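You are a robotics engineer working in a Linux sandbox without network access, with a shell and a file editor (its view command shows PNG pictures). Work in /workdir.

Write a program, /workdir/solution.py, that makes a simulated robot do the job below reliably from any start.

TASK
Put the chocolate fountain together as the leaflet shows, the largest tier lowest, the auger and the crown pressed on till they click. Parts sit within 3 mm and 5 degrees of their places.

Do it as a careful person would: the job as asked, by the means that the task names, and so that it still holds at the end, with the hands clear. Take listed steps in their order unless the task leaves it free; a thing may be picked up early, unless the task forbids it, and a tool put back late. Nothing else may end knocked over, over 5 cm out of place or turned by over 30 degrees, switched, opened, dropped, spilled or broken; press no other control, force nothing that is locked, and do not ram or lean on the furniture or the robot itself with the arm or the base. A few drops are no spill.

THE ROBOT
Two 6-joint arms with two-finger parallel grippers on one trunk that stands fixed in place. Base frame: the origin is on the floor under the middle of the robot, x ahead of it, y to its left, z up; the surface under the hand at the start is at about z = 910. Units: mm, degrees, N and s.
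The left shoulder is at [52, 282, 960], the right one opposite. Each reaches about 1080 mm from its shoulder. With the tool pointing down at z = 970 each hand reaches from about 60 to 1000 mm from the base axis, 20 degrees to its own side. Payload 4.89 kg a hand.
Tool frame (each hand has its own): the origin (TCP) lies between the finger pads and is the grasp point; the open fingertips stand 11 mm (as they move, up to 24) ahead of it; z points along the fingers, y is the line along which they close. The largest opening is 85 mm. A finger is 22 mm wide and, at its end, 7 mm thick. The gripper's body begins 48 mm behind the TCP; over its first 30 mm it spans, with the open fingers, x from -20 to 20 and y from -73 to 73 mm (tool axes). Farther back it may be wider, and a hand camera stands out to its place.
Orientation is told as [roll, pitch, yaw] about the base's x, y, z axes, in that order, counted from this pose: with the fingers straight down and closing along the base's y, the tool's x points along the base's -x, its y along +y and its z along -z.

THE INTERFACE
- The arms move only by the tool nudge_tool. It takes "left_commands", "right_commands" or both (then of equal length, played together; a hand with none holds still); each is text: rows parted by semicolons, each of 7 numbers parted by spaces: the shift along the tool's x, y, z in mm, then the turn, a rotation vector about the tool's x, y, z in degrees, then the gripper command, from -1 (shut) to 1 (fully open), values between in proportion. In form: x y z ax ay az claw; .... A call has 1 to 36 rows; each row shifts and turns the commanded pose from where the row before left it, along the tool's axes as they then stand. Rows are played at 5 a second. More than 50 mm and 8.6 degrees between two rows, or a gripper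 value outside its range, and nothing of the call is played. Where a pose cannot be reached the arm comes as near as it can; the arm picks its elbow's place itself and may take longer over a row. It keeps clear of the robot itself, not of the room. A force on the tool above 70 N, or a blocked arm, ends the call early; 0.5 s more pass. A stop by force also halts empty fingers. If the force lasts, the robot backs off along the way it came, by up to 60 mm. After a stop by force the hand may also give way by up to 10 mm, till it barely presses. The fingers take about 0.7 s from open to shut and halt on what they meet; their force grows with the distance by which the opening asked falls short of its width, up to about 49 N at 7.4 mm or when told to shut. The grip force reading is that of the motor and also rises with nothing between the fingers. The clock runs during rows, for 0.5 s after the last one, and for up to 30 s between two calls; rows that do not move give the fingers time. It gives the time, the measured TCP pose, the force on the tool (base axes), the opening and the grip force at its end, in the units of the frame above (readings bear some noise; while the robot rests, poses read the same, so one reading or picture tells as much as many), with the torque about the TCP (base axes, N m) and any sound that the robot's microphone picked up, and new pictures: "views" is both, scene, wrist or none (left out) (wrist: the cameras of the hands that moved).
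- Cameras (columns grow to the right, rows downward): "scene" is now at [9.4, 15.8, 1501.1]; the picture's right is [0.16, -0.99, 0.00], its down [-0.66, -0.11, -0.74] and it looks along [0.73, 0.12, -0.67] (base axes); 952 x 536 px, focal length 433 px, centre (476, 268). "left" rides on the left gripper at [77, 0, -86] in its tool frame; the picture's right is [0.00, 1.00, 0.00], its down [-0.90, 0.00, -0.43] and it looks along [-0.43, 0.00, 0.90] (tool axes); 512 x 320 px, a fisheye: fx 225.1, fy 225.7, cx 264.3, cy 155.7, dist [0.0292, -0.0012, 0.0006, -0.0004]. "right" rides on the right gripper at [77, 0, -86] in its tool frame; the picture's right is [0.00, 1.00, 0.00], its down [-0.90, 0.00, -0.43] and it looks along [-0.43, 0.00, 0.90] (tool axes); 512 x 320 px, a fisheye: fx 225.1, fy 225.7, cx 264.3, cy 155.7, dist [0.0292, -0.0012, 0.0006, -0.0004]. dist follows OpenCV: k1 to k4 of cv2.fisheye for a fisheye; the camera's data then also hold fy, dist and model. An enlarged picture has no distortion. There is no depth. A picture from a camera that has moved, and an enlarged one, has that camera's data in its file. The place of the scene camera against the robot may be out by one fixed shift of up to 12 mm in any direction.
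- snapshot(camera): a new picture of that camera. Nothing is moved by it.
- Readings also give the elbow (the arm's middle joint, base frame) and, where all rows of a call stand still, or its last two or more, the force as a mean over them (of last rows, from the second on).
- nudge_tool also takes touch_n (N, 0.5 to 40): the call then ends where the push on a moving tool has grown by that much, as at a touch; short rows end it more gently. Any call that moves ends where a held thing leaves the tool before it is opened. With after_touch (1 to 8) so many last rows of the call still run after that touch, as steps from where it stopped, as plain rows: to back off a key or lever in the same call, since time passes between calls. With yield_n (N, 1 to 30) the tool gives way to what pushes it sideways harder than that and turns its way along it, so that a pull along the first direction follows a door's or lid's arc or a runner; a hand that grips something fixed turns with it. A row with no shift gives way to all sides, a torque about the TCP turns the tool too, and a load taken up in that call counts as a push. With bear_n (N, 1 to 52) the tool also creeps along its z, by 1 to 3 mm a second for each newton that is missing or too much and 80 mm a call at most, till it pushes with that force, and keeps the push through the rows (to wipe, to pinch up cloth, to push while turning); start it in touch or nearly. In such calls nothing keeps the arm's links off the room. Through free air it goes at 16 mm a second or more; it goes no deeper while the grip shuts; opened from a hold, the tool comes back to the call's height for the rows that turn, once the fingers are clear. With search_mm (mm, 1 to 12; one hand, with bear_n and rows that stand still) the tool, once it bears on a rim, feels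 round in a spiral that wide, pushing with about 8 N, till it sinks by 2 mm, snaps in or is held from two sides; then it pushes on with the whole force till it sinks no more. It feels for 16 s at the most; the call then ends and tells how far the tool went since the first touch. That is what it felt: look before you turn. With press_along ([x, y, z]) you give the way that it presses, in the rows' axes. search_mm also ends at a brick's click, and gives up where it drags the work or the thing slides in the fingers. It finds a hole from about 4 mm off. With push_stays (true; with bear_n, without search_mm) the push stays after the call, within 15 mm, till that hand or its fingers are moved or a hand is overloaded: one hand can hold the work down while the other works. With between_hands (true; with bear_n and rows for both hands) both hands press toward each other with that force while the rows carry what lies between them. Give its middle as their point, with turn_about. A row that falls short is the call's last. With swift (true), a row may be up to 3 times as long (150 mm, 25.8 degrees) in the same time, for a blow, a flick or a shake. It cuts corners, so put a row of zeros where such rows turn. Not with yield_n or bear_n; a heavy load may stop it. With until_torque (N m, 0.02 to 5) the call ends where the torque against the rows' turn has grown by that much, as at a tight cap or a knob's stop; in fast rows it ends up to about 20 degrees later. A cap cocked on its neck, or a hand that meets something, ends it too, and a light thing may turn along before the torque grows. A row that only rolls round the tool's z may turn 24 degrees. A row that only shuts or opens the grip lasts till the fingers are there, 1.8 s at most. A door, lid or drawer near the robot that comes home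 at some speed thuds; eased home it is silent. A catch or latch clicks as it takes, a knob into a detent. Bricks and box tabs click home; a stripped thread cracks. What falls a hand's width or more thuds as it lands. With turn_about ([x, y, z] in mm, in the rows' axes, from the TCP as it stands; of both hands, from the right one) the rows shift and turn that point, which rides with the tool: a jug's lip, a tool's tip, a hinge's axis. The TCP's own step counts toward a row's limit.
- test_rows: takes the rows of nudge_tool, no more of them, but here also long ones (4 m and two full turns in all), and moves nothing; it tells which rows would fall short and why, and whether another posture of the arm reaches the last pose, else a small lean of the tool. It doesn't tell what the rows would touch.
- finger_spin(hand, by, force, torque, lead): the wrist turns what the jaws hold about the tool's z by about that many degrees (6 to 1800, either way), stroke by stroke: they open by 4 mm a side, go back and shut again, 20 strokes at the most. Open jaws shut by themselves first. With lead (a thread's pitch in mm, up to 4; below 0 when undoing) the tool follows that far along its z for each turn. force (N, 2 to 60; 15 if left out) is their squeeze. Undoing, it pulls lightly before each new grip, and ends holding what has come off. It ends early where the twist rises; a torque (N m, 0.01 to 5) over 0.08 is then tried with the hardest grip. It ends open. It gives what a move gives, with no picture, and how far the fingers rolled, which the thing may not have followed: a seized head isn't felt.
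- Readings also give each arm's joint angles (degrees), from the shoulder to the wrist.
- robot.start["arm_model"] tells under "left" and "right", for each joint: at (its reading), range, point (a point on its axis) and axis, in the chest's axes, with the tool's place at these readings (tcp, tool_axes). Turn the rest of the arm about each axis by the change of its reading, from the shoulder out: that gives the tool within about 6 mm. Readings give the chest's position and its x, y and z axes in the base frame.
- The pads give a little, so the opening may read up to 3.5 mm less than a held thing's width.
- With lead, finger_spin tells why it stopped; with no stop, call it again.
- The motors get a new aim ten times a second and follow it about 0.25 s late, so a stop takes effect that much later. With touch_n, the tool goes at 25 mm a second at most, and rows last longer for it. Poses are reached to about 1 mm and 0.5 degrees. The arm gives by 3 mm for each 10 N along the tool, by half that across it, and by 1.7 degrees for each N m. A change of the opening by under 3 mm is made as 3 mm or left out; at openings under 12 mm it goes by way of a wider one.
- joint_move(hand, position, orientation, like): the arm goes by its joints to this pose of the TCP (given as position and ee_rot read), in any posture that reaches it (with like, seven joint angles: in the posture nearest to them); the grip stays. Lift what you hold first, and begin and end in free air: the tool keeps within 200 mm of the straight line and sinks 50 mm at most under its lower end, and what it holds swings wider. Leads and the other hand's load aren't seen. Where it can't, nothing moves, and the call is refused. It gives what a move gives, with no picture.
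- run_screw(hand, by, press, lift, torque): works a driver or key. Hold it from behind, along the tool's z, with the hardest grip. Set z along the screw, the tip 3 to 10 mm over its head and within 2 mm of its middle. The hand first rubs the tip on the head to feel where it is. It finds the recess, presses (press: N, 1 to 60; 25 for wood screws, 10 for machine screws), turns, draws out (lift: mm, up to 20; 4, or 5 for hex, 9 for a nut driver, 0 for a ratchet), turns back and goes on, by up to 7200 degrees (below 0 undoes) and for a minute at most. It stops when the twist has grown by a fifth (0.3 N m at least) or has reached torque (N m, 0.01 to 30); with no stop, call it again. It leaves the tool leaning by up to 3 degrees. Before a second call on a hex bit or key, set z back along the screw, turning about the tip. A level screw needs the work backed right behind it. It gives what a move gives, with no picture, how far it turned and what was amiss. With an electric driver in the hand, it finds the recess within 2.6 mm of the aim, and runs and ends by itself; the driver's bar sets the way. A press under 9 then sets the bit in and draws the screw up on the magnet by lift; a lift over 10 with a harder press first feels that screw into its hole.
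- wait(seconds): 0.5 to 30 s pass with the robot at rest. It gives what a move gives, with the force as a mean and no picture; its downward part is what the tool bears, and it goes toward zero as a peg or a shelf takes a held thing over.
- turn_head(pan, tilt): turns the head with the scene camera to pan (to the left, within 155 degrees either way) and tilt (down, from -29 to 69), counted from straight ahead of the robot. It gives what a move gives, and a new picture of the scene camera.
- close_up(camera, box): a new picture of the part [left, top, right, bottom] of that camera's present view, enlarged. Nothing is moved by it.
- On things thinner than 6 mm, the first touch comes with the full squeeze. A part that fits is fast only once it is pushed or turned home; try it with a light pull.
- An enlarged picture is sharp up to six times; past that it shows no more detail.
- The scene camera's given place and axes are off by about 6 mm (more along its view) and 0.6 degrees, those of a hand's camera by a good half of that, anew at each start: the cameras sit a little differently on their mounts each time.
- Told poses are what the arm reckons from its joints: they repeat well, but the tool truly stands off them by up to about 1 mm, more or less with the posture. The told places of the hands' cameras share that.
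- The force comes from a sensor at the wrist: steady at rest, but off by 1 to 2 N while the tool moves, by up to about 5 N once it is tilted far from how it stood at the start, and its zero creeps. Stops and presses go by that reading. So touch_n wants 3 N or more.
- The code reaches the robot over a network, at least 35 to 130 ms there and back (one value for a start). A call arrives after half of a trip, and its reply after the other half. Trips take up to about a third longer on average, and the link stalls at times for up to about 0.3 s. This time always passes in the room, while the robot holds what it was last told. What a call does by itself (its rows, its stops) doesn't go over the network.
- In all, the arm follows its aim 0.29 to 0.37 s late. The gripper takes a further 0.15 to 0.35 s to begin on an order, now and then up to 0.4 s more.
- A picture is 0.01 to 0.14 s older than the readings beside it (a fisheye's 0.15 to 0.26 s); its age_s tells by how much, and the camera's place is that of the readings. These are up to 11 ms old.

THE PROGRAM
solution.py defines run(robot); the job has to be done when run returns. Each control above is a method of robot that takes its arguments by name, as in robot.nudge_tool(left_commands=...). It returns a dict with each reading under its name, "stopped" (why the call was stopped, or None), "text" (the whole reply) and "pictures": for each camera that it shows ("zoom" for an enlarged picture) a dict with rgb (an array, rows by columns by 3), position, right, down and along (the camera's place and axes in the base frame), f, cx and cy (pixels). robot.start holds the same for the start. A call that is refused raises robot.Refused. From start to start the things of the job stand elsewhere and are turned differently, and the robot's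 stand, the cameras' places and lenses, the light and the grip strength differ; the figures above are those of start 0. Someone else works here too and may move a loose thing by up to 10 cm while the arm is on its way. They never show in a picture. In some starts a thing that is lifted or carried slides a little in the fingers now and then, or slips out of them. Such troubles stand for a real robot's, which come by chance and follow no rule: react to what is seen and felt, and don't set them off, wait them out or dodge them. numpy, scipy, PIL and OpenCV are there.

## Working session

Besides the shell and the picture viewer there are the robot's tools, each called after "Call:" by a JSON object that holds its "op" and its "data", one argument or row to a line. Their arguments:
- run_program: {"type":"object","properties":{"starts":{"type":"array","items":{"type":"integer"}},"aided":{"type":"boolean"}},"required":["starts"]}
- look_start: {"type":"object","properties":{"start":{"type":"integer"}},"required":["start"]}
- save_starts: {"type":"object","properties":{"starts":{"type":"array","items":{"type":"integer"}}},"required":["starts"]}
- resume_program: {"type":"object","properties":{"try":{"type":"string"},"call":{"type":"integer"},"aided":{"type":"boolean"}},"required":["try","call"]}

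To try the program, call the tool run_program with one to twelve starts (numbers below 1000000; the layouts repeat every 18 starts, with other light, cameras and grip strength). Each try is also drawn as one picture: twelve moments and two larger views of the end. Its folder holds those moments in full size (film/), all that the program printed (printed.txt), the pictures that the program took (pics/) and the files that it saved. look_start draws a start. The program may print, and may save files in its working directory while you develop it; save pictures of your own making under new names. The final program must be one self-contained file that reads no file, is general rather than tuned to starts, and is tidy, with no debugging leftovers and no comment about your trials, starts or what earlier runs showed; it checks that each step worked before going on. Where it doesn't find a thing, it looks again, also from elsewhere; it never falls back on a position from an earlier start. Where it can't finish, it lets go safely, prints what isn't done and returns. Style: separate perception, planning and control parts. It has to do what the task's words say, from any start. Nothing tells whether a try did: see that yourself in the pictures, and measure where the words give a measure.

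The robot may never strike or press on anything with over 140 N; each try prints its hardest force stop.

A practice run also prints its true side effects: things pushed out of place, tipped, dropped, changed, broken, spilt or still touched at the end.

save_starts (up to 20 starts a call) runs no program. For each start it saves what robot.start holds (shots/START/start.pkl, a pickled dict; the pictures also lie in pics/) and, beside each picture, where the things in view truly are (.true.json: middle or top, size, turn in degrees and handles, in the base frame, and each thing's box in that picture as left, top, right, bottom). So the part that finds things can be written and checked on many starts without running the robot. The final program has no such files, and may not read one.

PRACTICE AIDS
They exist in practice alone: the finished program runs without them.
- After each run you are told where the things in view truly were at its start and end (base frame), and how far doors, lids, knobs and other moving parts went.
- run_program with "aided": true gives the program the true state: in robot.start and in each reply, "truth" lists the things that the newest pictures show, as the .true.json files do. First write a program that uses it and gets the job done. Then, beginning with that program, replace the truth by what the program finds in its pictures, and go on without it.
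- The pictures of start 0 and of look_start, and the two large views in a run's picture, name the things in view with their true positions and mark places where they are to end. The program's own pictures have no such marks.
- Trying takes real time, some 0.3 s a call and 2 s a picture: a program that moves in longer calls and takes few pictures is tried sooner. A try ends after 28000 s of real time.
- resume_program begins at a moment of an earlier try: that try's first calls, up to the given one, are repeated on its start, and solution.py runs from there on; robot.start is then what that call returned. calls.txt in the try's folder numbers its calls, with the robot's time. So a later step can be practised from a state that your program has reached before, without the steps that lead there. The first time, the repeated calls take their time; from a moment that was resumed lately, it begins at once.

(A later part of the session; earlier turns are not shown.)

View /workdir/pics/m0.png

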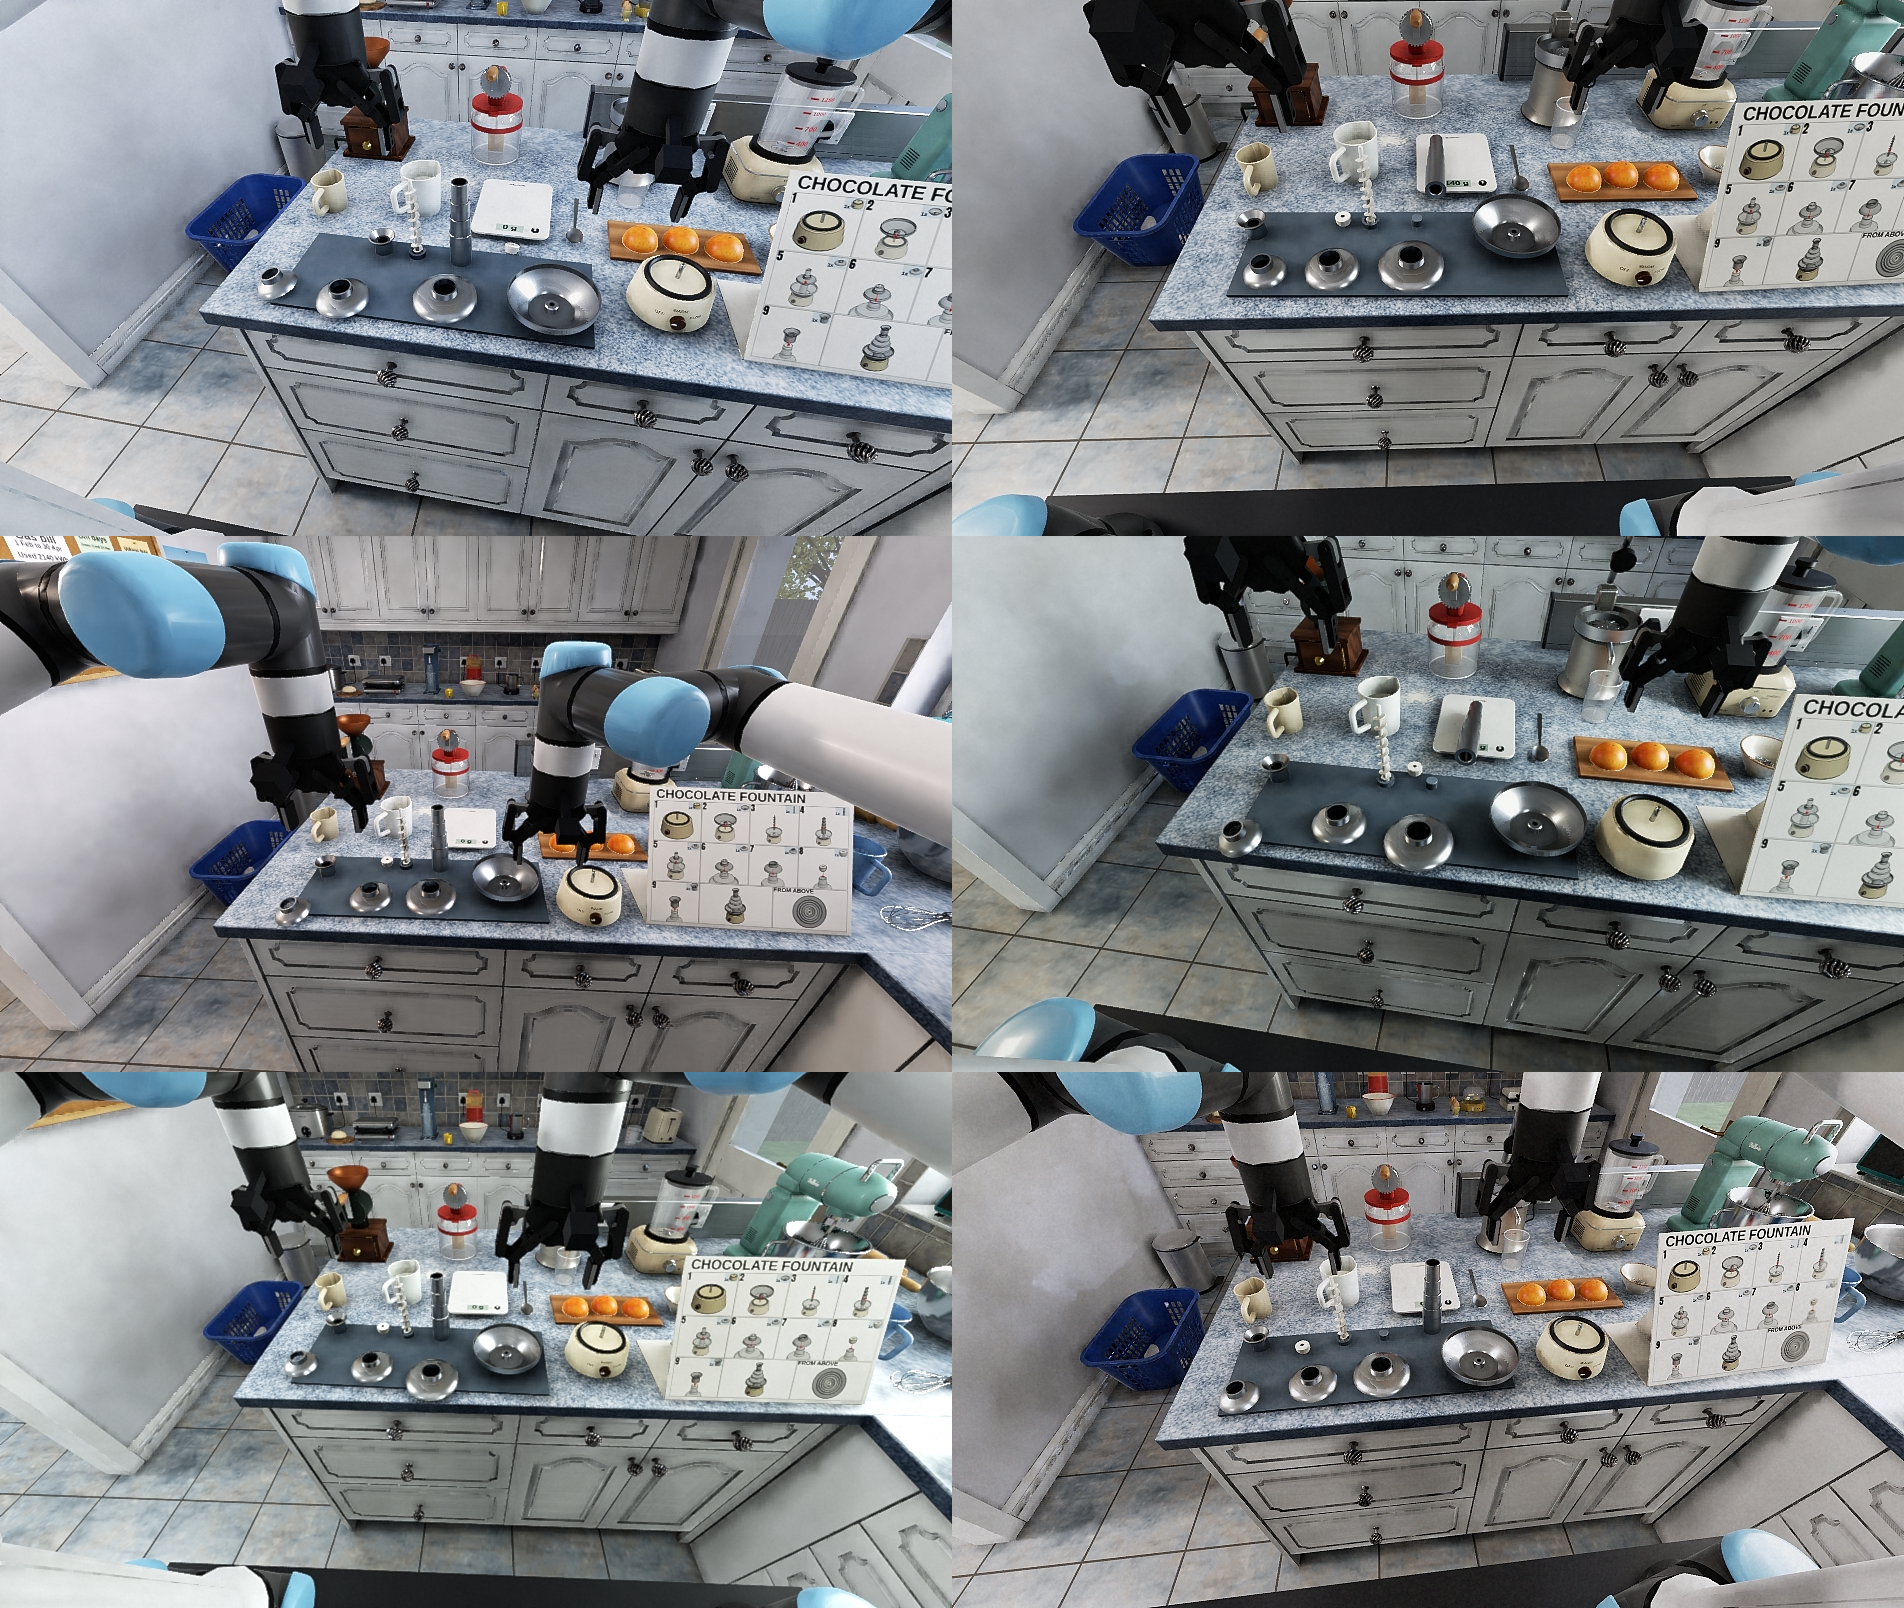

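View /workdir/pics/m1.png

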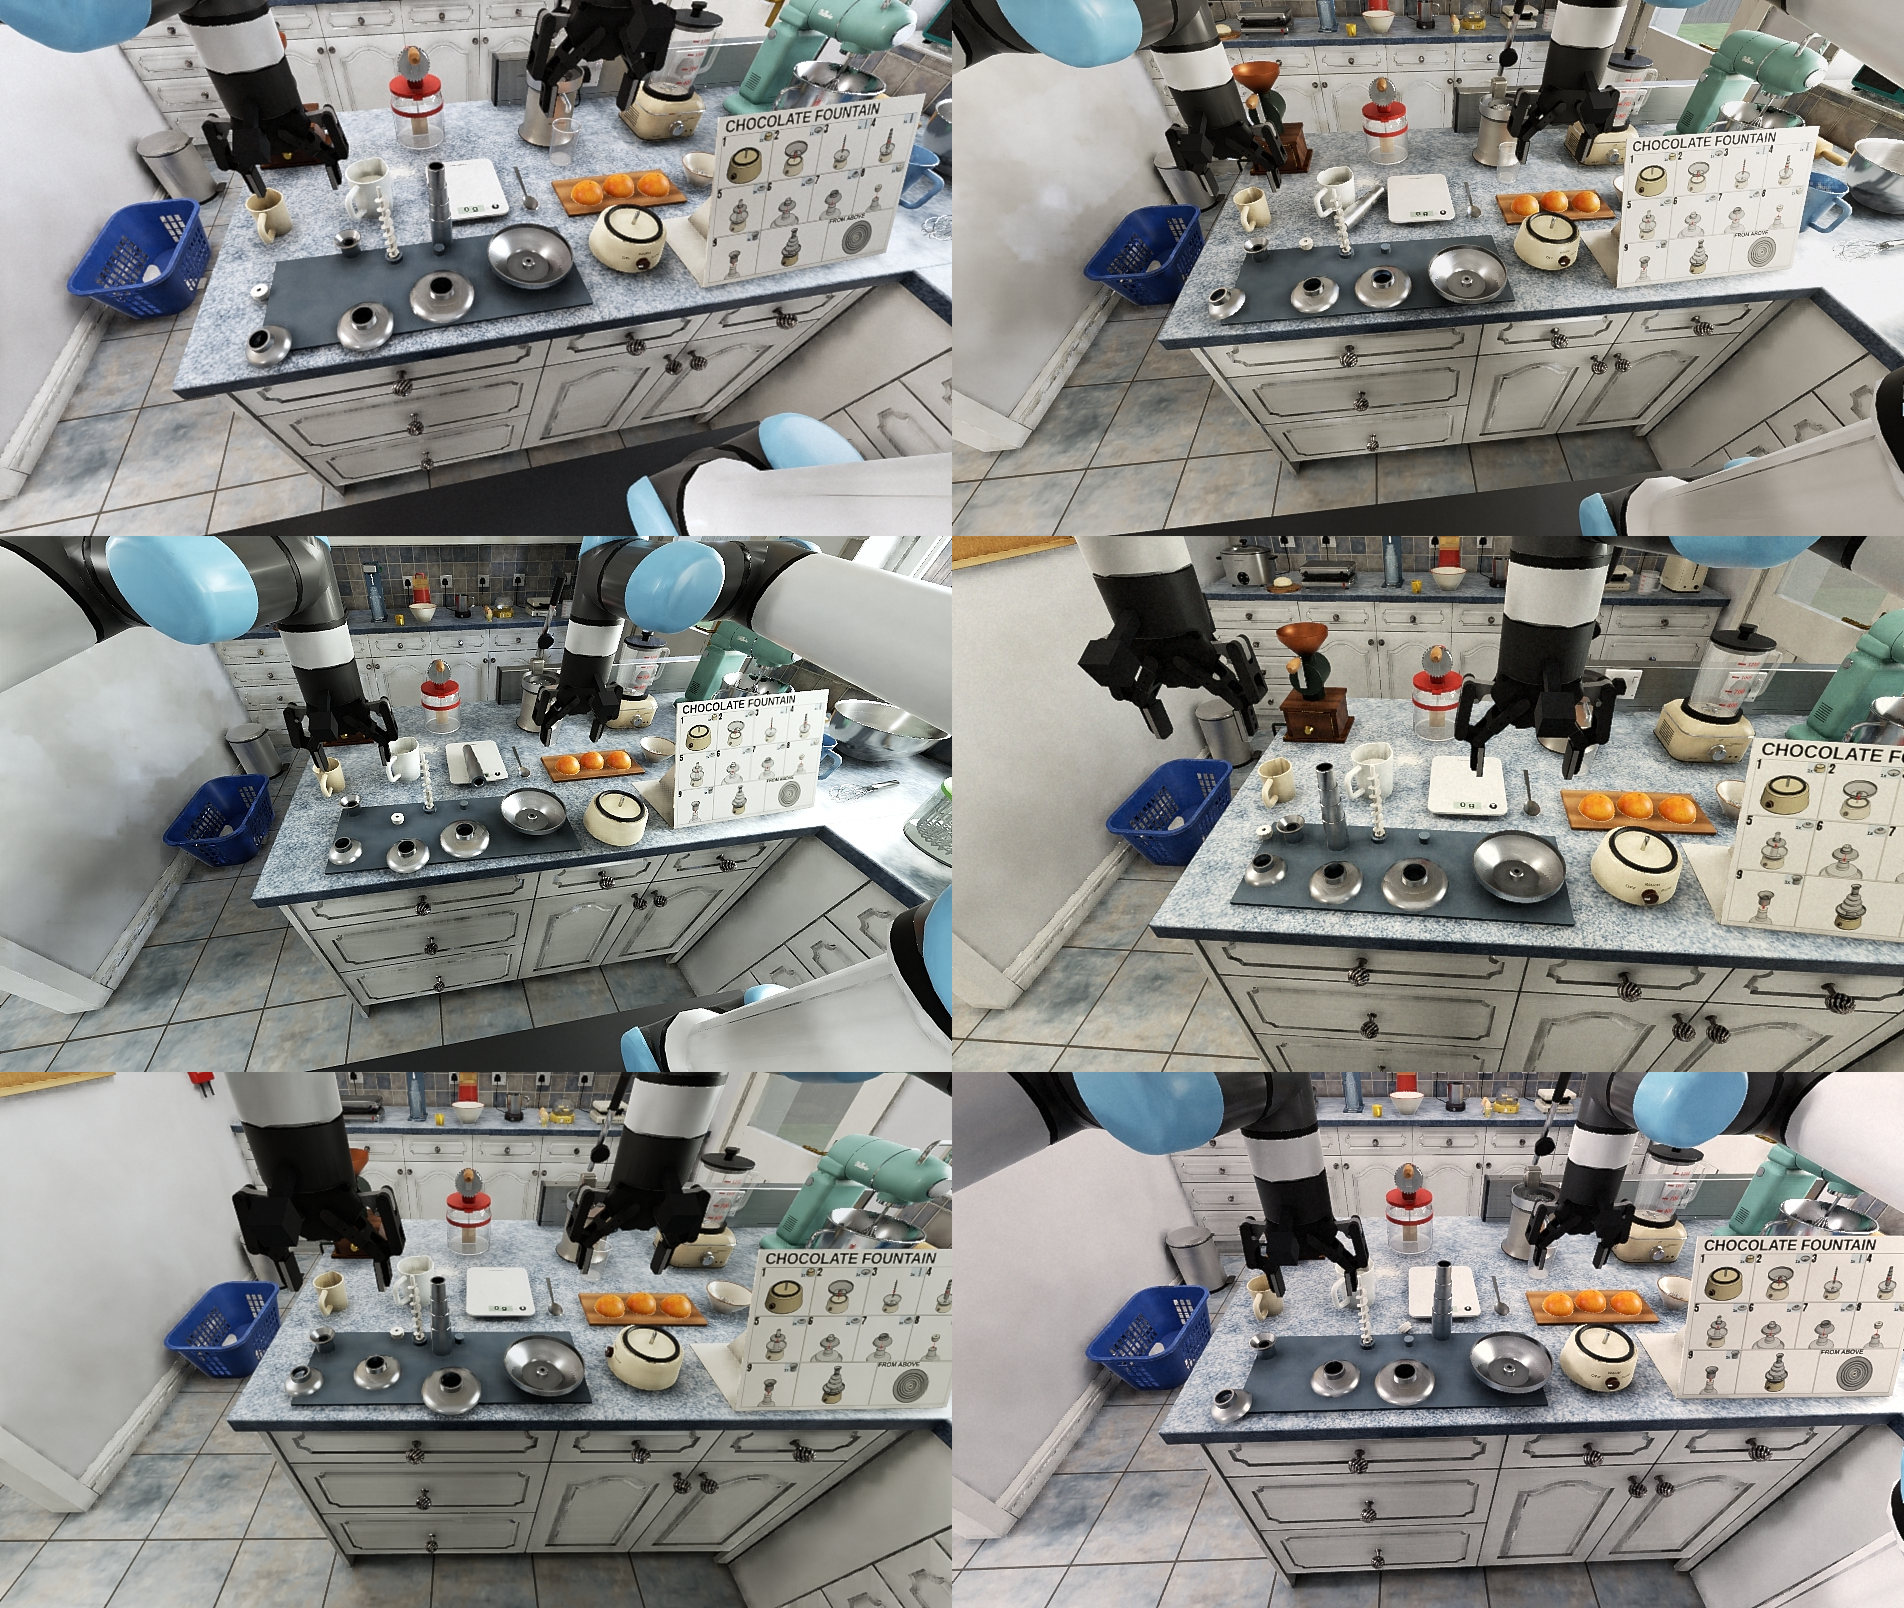

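View /workdir/pics/m2.png

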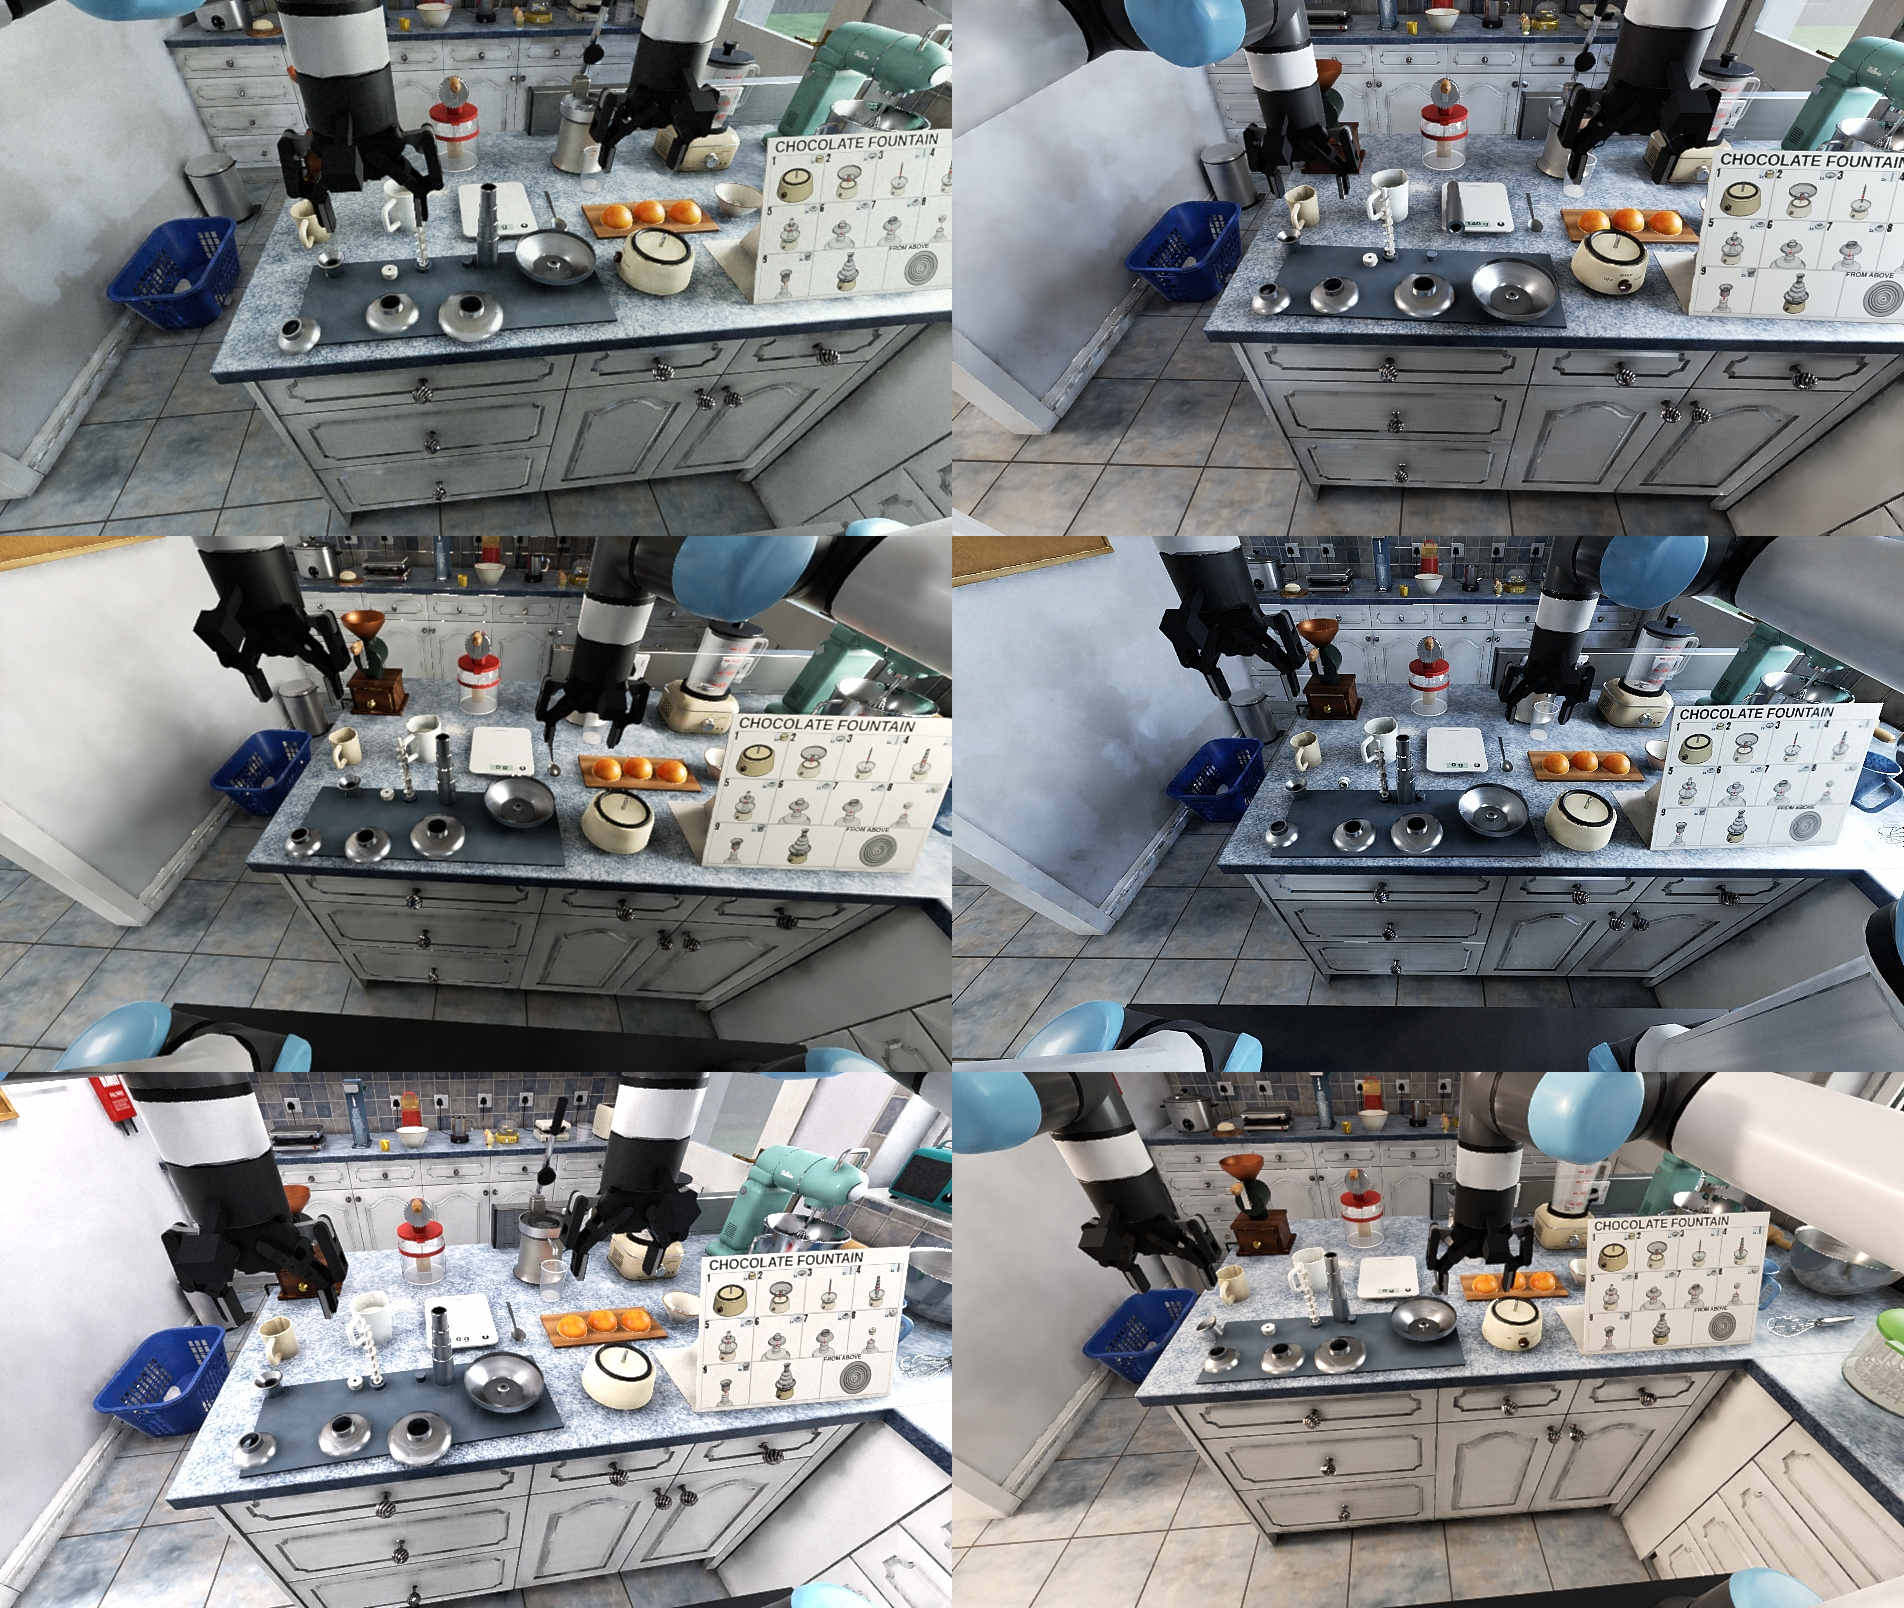

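```bash
cd /workdir; cat > solution.py <<'EOF'
import numpy as np, pickle
from PIL import Image
def proj(p, X):
    d=np.array(X,float)-p['position']
    return p['cx']+p['f']*(d@p['right'])/(d@p['along']), p['cy']+p['f']*(d@p['down'])/(d@p['along'])
def run(robot):
    print(robot.start.keys())
    print(robot.start.get('truth'))
    r=robot.turn_head(pan=-35,tilt=35)
    print(r['text'])
    T={t['name']:t for t in r['truth']['things']} if isinstance(r['truth'],dict) else {t['name']:t for t in r['truth']}
    print(T)
    p=r['pictures']['scene']
    z=robot.close_up(camera='scene',box=[380,120,760,400])
    print(z['text'], {k:(v if k!='rgb' else v.shape) for k,v in z['pictures']['zoom'].items()})
    r=robot.turn_head(pan=0,tilt=40)
    p=r['pictures']['scene']
    T={t['name']:t for t in r['truth']['things']} if isinstance(r['truth'],dict) else {t['name']:t for t in r['truth']}
    for n in ['fountain motor base','fountain bowl','fountain tower','large tier','medium tier','small tier','auger guide','auger','fountain crown']:
        u,v=proj(p,T[n]['centre'])
        z=robot.close_up(camera='scene',box=[int(u-80),int(v-50),int(u+80),int(v+50)])
        print(n,{k:(v if k!='rgb' else v.shape) for k,v in z['pictures']['zoom'].items()})
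EOF
```

```text
(no output)
```

Call:
{"op": "run_program", "data": {
  "starts": [15],
  "aided": true
}}

```text
start 15: the program ran to its end; ended at 4 s after 12 calls; force stops 0; side effects: none; picture: runs/003_start15/film.png
truly, at the start (base frame, mm): fountain motor base middle [501.0, -349.0, 960.0], turned 11.0 degrees; fountain bowl middle [521.0, -148.0, 941.0], turned -89.0 degrees; fountain tower middle [588.0, 54.0, 1009.0], turned 108.0 degrees; large tier middle [479.0, 24.0, 934.0], turned -89.0 degrees; medium tier middle [469.0, 164.0, 934.0], turned -89.0 degrees; small tier middle [469.0, 328.0, 934.0], turned 139.0 degrees; auger guide middle [642.0, 221.0, 924.0], turned -88.0 degrees; auger middle [588.0, 108.0, 1006.0], turned -89.0 degrees; fountain crown middle [597.0, 325.0, 938.0], turned 135.0 degrees; kitchen scale tare button middle [714.0, -135.0, 929.0], slid to -0.0 (shut 0.0, open 2.0); orange half middle [720.0, -354.0, 940.0], turned 90.0 degrees; fountain parts board middle [519.0, 47.0, 922.0], turned -89.0 degrees; dessert spoon middle [789.0, -222.0, 914.0], turned 178.0 degrees; kitchen scale middle [800.0, -80.0, 919.0], turned -90.0 degrees; orange half middle [732.0, -437.0, 940.0], turned 90.0 degrees; serving board middle [730.0, -437.0, 916.0], turned 90.0 degrees
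truly, at the end (base frame, mm): fountain motor base middle [501.0, -349.0, 960.0], turned 11.0 degrees; fountain bowl middle [521.0, -148.0, 941.0], turned -89.0 degrees; fountain tower middle [588.0, 54.0, 1009.0], turned 108.0 degrees; large tier middle [479.0, 24.0, 934.0], turned -89.0 degrees; medium tier middle [469.0, 164.0, 934.0], turned -89.0 degrees; small tier middle [469.0, 328.0, 934.0], turned 139.0 degrees; auger guide middle [642.0, 221.0, 924.0], turned -88.0 degrees; auger middle [588.0, 108.0, 1006.0], turned -89.0 degrees; fountain crown middle [597.0, 325.0, 938.0], turned 135.0 degrees; kitchen scale tare button middle [714.0, -135.0, 929.0], slid to -0.0 (shut 0.0, open 2.0); orange half middle [720.0, -354.0, 940.0], turned 90.0 degrees; fountain parts board middle [519.0, 47.0, 922.0], turned -89.0 degrees; dessert spoon middle [789.0, -222.0, 914.0], turned 178.0 degrees; kitchen scale middle [800.0, -80.0, 919.0], turned -90.0 degrees; orange half middle [732.0, -437.0, 940.0], turned 90.0 degrees; serving board middle [730.0, -437.0, 916.0], turned 90.0 degrees
truly, parts that move: kitchen scale tare button slides from 0 (shut) to 2 (open) mm: -0 at the start, -0 to -0 on the way, -0 at the end
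y([ 1.280e+01, -1.000e-01,  1.505e+03]), 'right': array([-0.0013, -1.    ,  0.    ]), 'down': array([-0.6417,  0.0008, -0.767 ]), 'along': array([ 0.767 , -0.001 , -0.6417]), 'f': 1728.5, 'cx': -349.4, 'cy': 21.4, 'age_s': 0.125, 'rgb': (536, 952, 3)}
fountain bowl {'position': array([ 1.280e+01, -1.000e-01,  1.505e+03]), 'right': array([-0.0012, -1.    ,  0.    ]), 'down': array([-0.6417,  0.0008, -0.767 ]), 'along': array([ 0.767 , -0.001 , -0.6417]), 'f': 1728.5, 'cx': 138.3, 'cy': 26.8, 'age_s': 0.125, 'rgb': (536, 952, 3)}
fountain tower {'position': array([ 1.280e+01, -1.000e-01,  1.505e+03]), 'right': array([-0.0012, -1.    ,  0.    ]), 'down': array([-0.6417,  0.0008, -0.767 ]), 'along': array([ 0.767 , -0.0009, -0.6417]), 'f': 1728.5, 'cx': 604.6, 'cy': 246.6, 'age_s': 0.125, 'rgb': (536, 952, 3)}
large tier {'position': array([ 1.280e+01, -1.000e-01,  1.505e+03]), 'right': array([-0.0012, -1.    ,  0.    ]), 'down': array([-0.6417,  0.0008, -0.767 ]), 'along': array([ 0.767 , -0.0009, -0.6417]), 'f': 1728.5, 'cx': 540.3, 'cy': -59.0, 'age_s': 0.126, 'rgb': (536, 952, 3)}
medium tier {'position': array([ 1.280e+01, -1.000e-01,  1.505e+03]), 'right': array([-0.0012, -1.    ,  0.    ]), 'down': array([-0.6417,  0.0008, -0.767 ]), 'along': array([ 0.767 , -0.0009, -0.6417]), 'f': 1728.5, 'cx': 878.0, 'cy': -80.4, 'age_s': 0.133, 'rgb': (536, 952, 3)}
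small tier {'position': array([ 1.280e+01, -1.000e-01,  1.505e+03]), 'right': array([-0.0012, -1.    ,  0.    ]), 'down': array([-0.6417,  0.0008, -0.767 ]), 'along': array([ 0.767 , -0.0009, -0.6417]), 'f': 1728.5, 'cx': 1274.6, 'cy': -80.4, 'age_s': 0.133, 'rgb': (536, 952, 3)}
auger guide {'position': array([ 1.280e+01, -1.000e-01,  1.505e+03]), 'right': array([-0.0012, -1.    ,  0.    ]), 'down': array([-0.6417,  0.0008, -0.767 ]), 'along': array([ 0.767 , -0.0009, -0.6417]), 'f': 1728.5, 'cx': 926.2, 'cy': 187.6, 'age_s': 0.133, 'rgb': (536, 952, 3)}
auger {'position': array([ 1.280e+01, -1.000e-01,  1.505e+03]), 'right': array([-0.0012, -1.    ,  0.    ]), 'down': array([-0.6417,  0.0008, -0.767 ]), 'along': array([ 0.767 , -0.0009, -0.6417]), 'f': 1728.5, 'cx': 727.9, 'cy': 241.2, 'age_s': 0.109, 'rgb': (536, 952, 3)}
fountain crown {'position': array([ 1.280e+01, -1.000e-01,  1.505e+03]), 'right': array([-0.0012, -1.    ,  0.    ]), 'down': array([-0.6417,  0.0008, -0.767 ]), 'along': array([ 0.767 , -0.0009, -0.6417]), 'f': 1728.5, 'cx': 1172.8, 'cy': 144.7, 'age_s': 0.11, 'rgb': (536, 952, 3)}
```

```bash
cd /workdir; ls runs/003_start15 runs/003_start15/pics; head -c 5000 runs/003_start15/printed.txt; cat runs/003_start15/calls.txt
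```

```text
runs/003_start15:
calls.txt
film
film.png
pics
printed.txt
solution.py

runs/003_start15/pics:
000_left.json
000_left.png
000_right.json
000_right.png
000_scene.json
000_scene.png
001_scene.json
001_scene.png
002_zoom.json
002_zoom.png
003_scene.json
003_scene.png
004_zoom.json
004_zoom.png
005_zoom.json
005_zoom.png
006_zoom.json
006_zoom.png
007_zoom.json
007_zoom.png
008_zoom.json
008_zoom.png
009_zoom.json
009_zoom.png
010_zoom.json
010_zoom.png
011_zoom.json
011_zoom.png
012_zoom.json
012_zoom.png
dict_keys(['stopped', 'text', 'clock', 'left_position', 'left_ee_rot', 'left_force', 'left_moment', 'left_width', 'left_grasp_force', 'left_joint angles', 'left_elbow', 'right_position', 'right_ee_rot', 'right_force', 'right_moment', 'right_width', 'right_grasp_force', 'right_joint angles', 'right_elbow', 'chest position', 'chest axes', 'head pan, tilt', 'truth', 'pictures', 'arm_model'])
[{'name': 'fountain motor base', 'centre': [501.0, -349.0, 960.0], 'size': [144.0, 152.0, 100.0], 'yaw': 11.0, 'tilt': 0, 'foot_top_z': [910.0, 1010.0]}, {'name': 'fountain bowl', 'centre': [521.0, -148.0, 941.0], 'size': [160.0, 160.0, 44.0], 'yaw': -89.0, 'tilt': 0, 'foot_top_z': [919.0, 963.0]}, {'name': 'fountain tower', 'centre': [588.0, 54.0, 1009.0], 'size': [44.0, 44.0, 180.0], 'yaw': 108.0, 'tilt': 0, 'foot_top_z': [919.0, 1099.0]}, {'name': 'large tier', 'centre': [479.0, 24.0, 934.0], 'size': [120.0, 120.0, 30.0], 'yaw': -89.0, 'tilt': 0, 'foot_top_z': [919.0, 949.0]}, {'name': 'medium tier', 'centre': [469.0, 164.0, 934.0], 'size': [98.0, 98.0, 30.0], 'yaw': -89.0, 'tilt': 0, 'foot_top_z': [919.0, 949.0]}, {'name': 'small tier', 'centre': [469.0, 328.0, 934.0], 'size': [76.0, 76.0, 30.0], 'yaw': 139.0, 'tilt': 0, 'foot_top_z': [919.0, 949.0]}, {'name': 'auger guide',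 'centre': [642.0, 221.0, 924.0], 'size': [30.0, 30.0, 18.0], 'yaw': -88.0, 'tilt': 90, 'foot_top_z': [903.0, 945.0]}, {'name': 'auger', 'centre': [588.0, 108.0, 1006.0], 'size': [22.0, 22.0, 174.0], 'yaw': -89.0, 'tilt': 0, 'foot_top_z': [919.0, 1093.0]}, {'name': 'fountain crown', 'centre': [597.0, 325.0, 938.0], 'size': [54.0, 54.0, 38.0], 'yaw': 135.0, 'tilt': 0, 'foot_top_z': [919.0, 957.0]}, {'name': 'kitchen scale tare button', 'centre': [714.0, -135.0, 929.0], 'handles': [[714.0, -135.0, 931.0]], 'moves': 'slides', 'axis': [0.0, 0.0, -1.0], 'now': -0.0, 'shut_open': [0.0, 2.0]}, {'name': 'orange half', 'centre': [720.0, -354.0, 940.0], 'size': [72.0, 72.0, 37.0], 'yaw': 90.0, 'tilt': 0, 'foot_top_z': [922.0, 959.0]}, {'name': 'fountain parts board', 'centre': [519.0, 47.0, 922.0], 'size': [580.0, 210.0, 25.0], 'yaw': -89.0, 'tilt': 0, 'foot_top_z': [910.0, 935.0]}, {'name': 'dessert spoon', 'centre': [789.0, -222.0, 914.0], 'size': [183.0, 37.0, 8.0], 'yaw': 178.0, 'tilt': 0, 'foot_top_z': [910.0, 918.0]}, {'name': 'kitchen scale', 'centre': [800.0, -80.0, 919.0], 'size': [170.0, 220.0, 18.0], 'yaw': -90.0, 'tilt': 0, 'foot_top_z': [910.0, 928.0]}, {'name': 'orange half', 'centre': [732.0, -437.0, 940.0], 'size': [72.0, 72.0, 37.0], 'yaw': 90.0, 'tilt': 0, 'foot_top_z': [922.0, 959.0]}, {'name': 'serving board', 'centre': [730.0, -437.0, 916.0], 'size': [290.0, 130.0, 12.0], 'yaw': 90.0, 'tilt': 0, 'foot_top_z': [910.0, 922.0]}]
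clock: 1.5
left_position: [415.9, 227.1, 1285.1]
left_ee_rot: [-0.1, 0.0, 0.1]
left_force: [0.0, 0.4, -0.4]
left_moment: [-0.06, 0.0, 0.01]
left_width: 85.2
left_grasp_force: 0.1
left_joint angles: [9.1, -10.9, 0.0, 78.5, 67.6, 89.9, 9.1]
left_elbow: [-21.1, 426.1, 1376.9]
right_position: [525.5, -195.1, 1185.6]
right_ee_rot: [0.0, 0.0, 0.0]
right_force: [0.2, -0.1, 0.0]
right_moment: [0.0, 0.03, -0.01]
right_width: 85.2
right_grasp_force: 0.2
right_joint angles: [10.8, 1.3, 0.0, 82.5, 83.8, 90.0, 10.8]
right_elbow: [68.0, -410.9, 1385.1]
chest position: [-0.0, 0.0, 959.8]
chest axes: [[1.0, 0.0, 0.0], [0.0, 1.0, 0.0], [0.0, 0.0, 1.0]]
head pan, tilt: [-34.9, 35.0]
{'fountain motor base': {'name': 'fountain motor base', 'centre': [501.0, -349.0, 960.0], 'size': [144.0, 152.0, 100.0], 'yaw': 11.0, 'tilt': 0, 'foot_top_z': [910.0, 1010.0]}, 'fountain bowl': {'name': 'fountain bowl', 'centre': [521.0, -148.0, 941.0], 'size': [160.0, 160.0, 44.0], 'yaw': -89.0, 'tilt': 0, 'foot_top_z': [919.0, 963.0]}, 'fountain tower': {'name': 'fountain tower', 'centre': [588.0, 54.0, 1009.0], 'size': [44.0, 44.0, 180.0], 'yaw': 108.0, 'tilt': 0, 'foot_top_z': [919.0, 1099.0]}, 'large tier': {'name': 'large tier', 'centre': [479.0, 24.0, 934.0], 'size': [120.0, 120.0, 30.0], 'yaw': -89.0, 'tilt': 0, 'foot_top_z': [919.0, 949.0]}, 'medium tier': {'name': 'medium tier', 'centre': [469.0, 164.0, 934.0], 'size': [98.0, 98.0, 30.0], 'yaw': -89.0, 'tilt': 0, 'foot_top_z': [919.0, 949.0]}, 'small tier': {'name': 'small tier', 'centre': [469.0, 328.0, 934.0], 'size': [76.0, 76.0, 30.0], 'yaw': 139.0, 'tilt': 0, 'foot_top_z': [919.0, 949.0]}, 'auger guide': {'name': 'auger guide', 'centre': [642.0, 221.0, 924.0], 'size': [30.0, 30.0, 18.0], 'yaw': -88.0, 'tilt': 90, 'foot_top_z': [903.0, 945.0]}, 'auger':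 {'name': 'auger', 'centre': [588.0, 108.0, 1006.0], 'size': [22.0, 22.0, 174.0], 'yaw': -89.0, 'tilt': 0, 'foot_top_z': [919.0, 1093.0]}, 'fountain crown': {'name': 'fountain crown', 'centre': [597.0, 325.0, 938.0], 'size': [54.0, 54.0, 38.0], 'yaw': 135.0, 'tilt': 0, 'foot_top_z': [919.0, 957.0]}, 'kitchen scale tare button': {'name': 'kitchen scale tare button', 'centre': [714.0, -135.0, 929.0], 'handles': [[714.0, -135.0, 931.0]], 'moves': 1 1.5 s turn_head
2 1.6 s close_up
3 3.1 s turn_head
4 3.2 s close_up
5 3.3 s close_up
6 3.4 s close_up
7 3.5 s close_up
8 3.9 s close_up
9 4.0 s close_up
10 4.1 s close_up
11 4.2 s close_up
12 4.3 s close_up
```

View /workdir/runs/003_start15/pics/002_zoom.png

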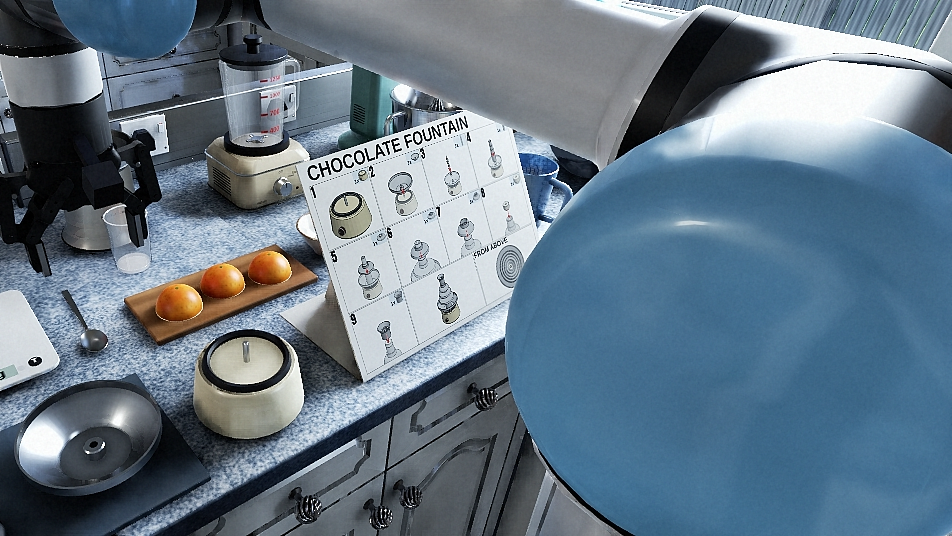

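```bash
cd /workdir; cat > mont.py <<'EOF'
import sys
from PIL import Image, ImageDraw
def mont(files,out,cols=3,w=None,crop=None,labels=True):
    ims=[Image.open(f).convert('RGB') if isinstance(f,str) else Image.fromarray(f) for f in files]
    if crop: ims=[i.crop(crop) for i in ims]
    if w: ims=[i.resize((w,int(i.height*w/i.width)),Image.LANCZOS) for i in ims]
    W=max(i.width for i in ims);H=max(i.height for i in ims)
    M=Image.new('RGB',(W*cols,H*((len(ims)+cols-1)//cols)))
    for k,i in enumerate(ims):
        M.paste(i,((k%cols)*W,(k//cols)*H))
        if labels and isinstance(files[k],str): ImageDraw.Draw(M).text(((k%cols)*W+3,(k//cols)*H+3),files[k].split('/')[-1],fill=(255,255,0))
    M.save(out)
if __name__=='__main__':
    mont(sys.argv[4:],sys.argv[1],int(sys.argv[2]),int(sys.argv[3]) or None)
EOF
python3 -c "
from mont import *
mont([f'runs/003_start15/pics/{i:03d}_zoom.png' for i in range(4,13)],'pics/a.png',3,crop=(216,0,736,536))"
```

```text
(no output)
```

View /workdir/pics/a.png

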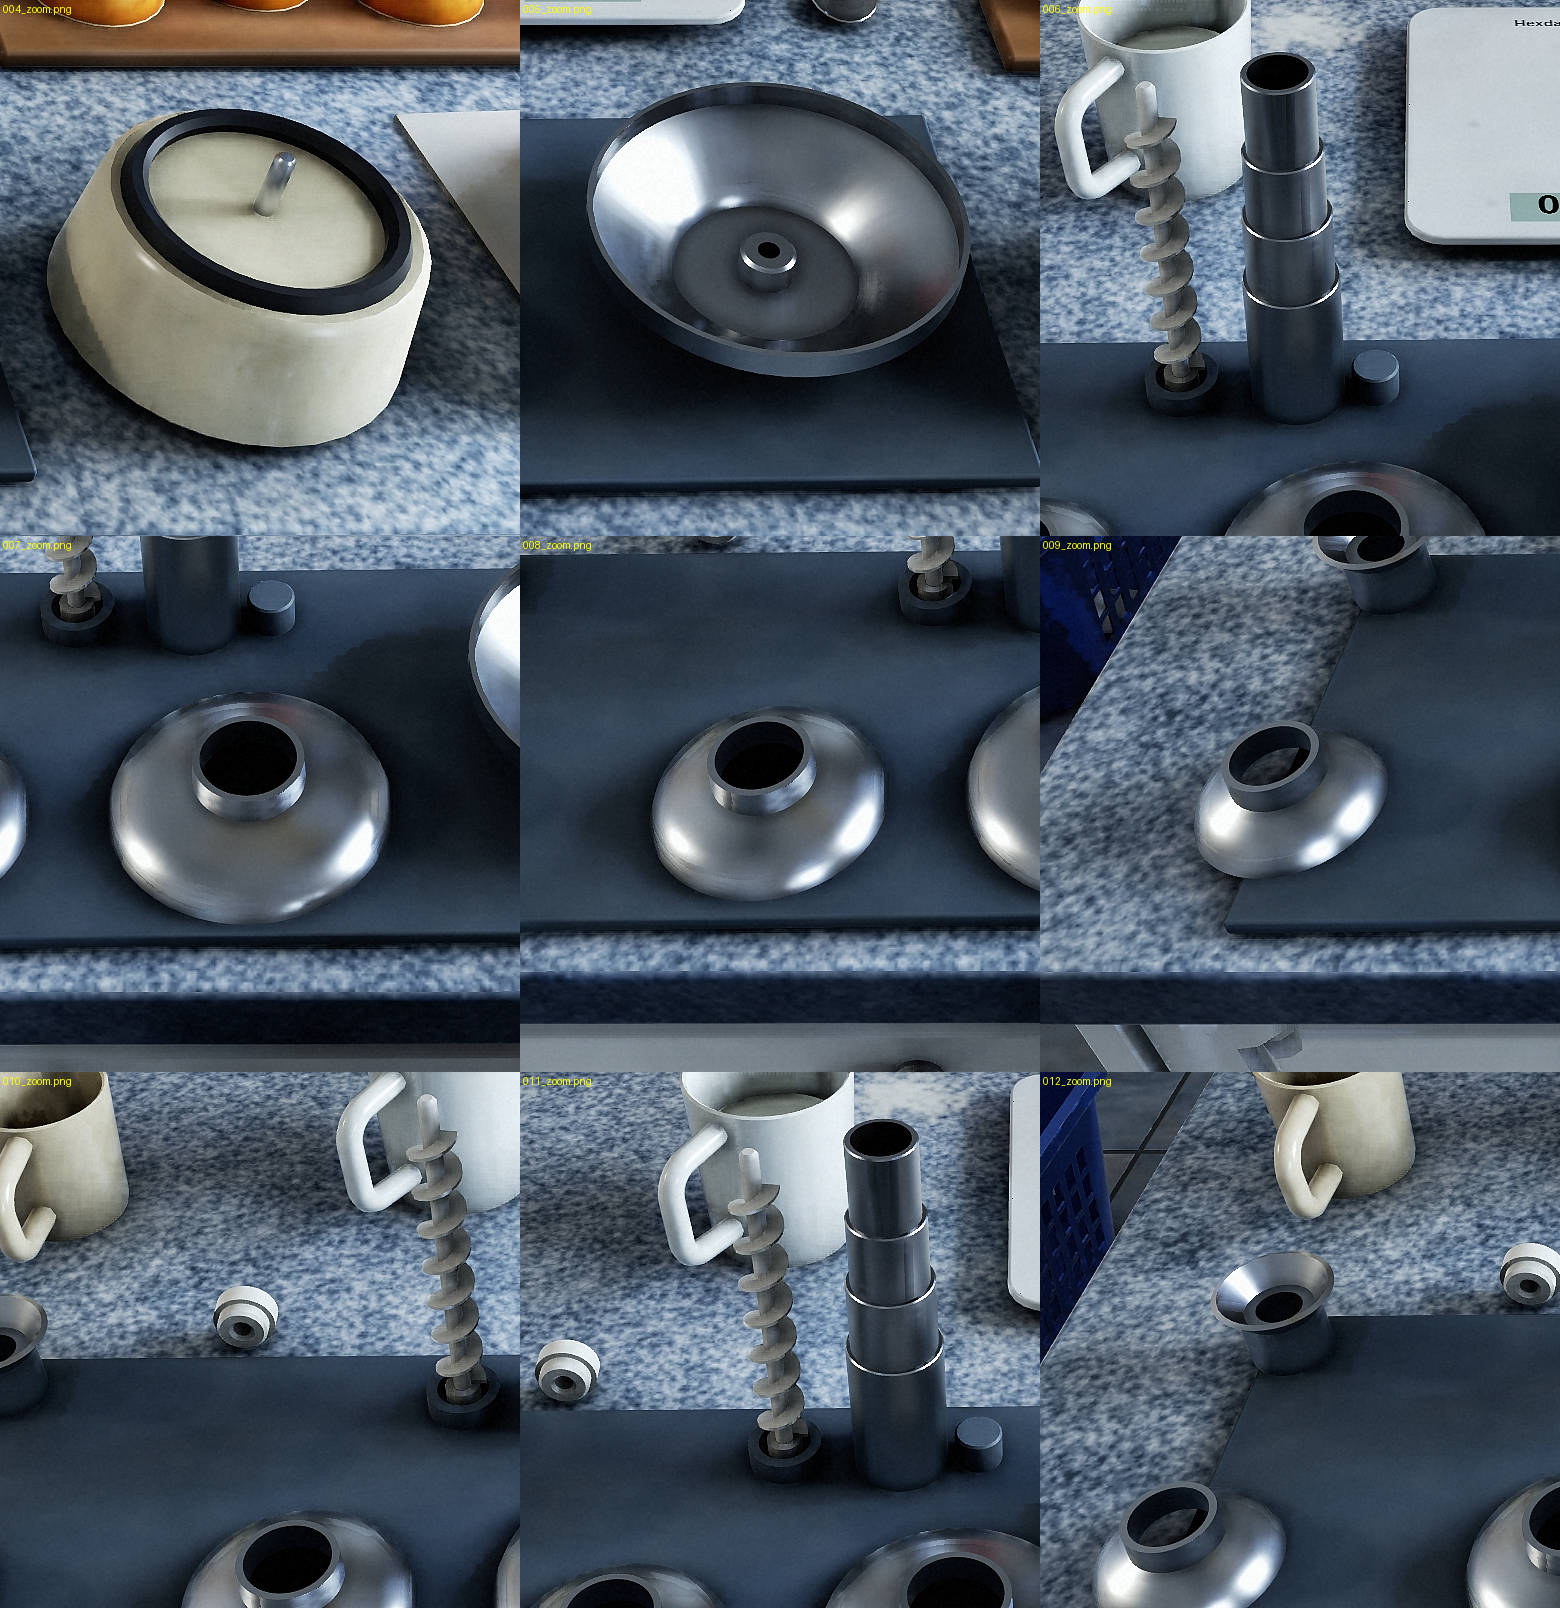

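```bash
cd /workdir; cat > solution.py <<'EOF'
import numpy as np, pickle
def run(robot):
    r=robot.nudge_tool(right_commands=';'.join(['20 -20 0 0 0 0 1']*5), views='none')
    r=robot.nudge_tool(right_commands=';'.join(['0 -40 0 0 0 0 1']*10), views='none')
    r=robot.nudge_tool(right_commands=';'.join(['10 0 0 0 8 0 1']*4), views='wrist')
    print(r['text'])
    for b in [[100,60,260,160],[200,60,360,160],[100,140,260,240],[200,140,360,240],[130,60,400,300]]:
        z=robot.close_up(camera='right',box=b)
        print(z['text'],{k:(v if k!='rgb' else v.shape) for k,v in z['pictures']['zoom'].items()})
EOF
```

```text
(no output)
```

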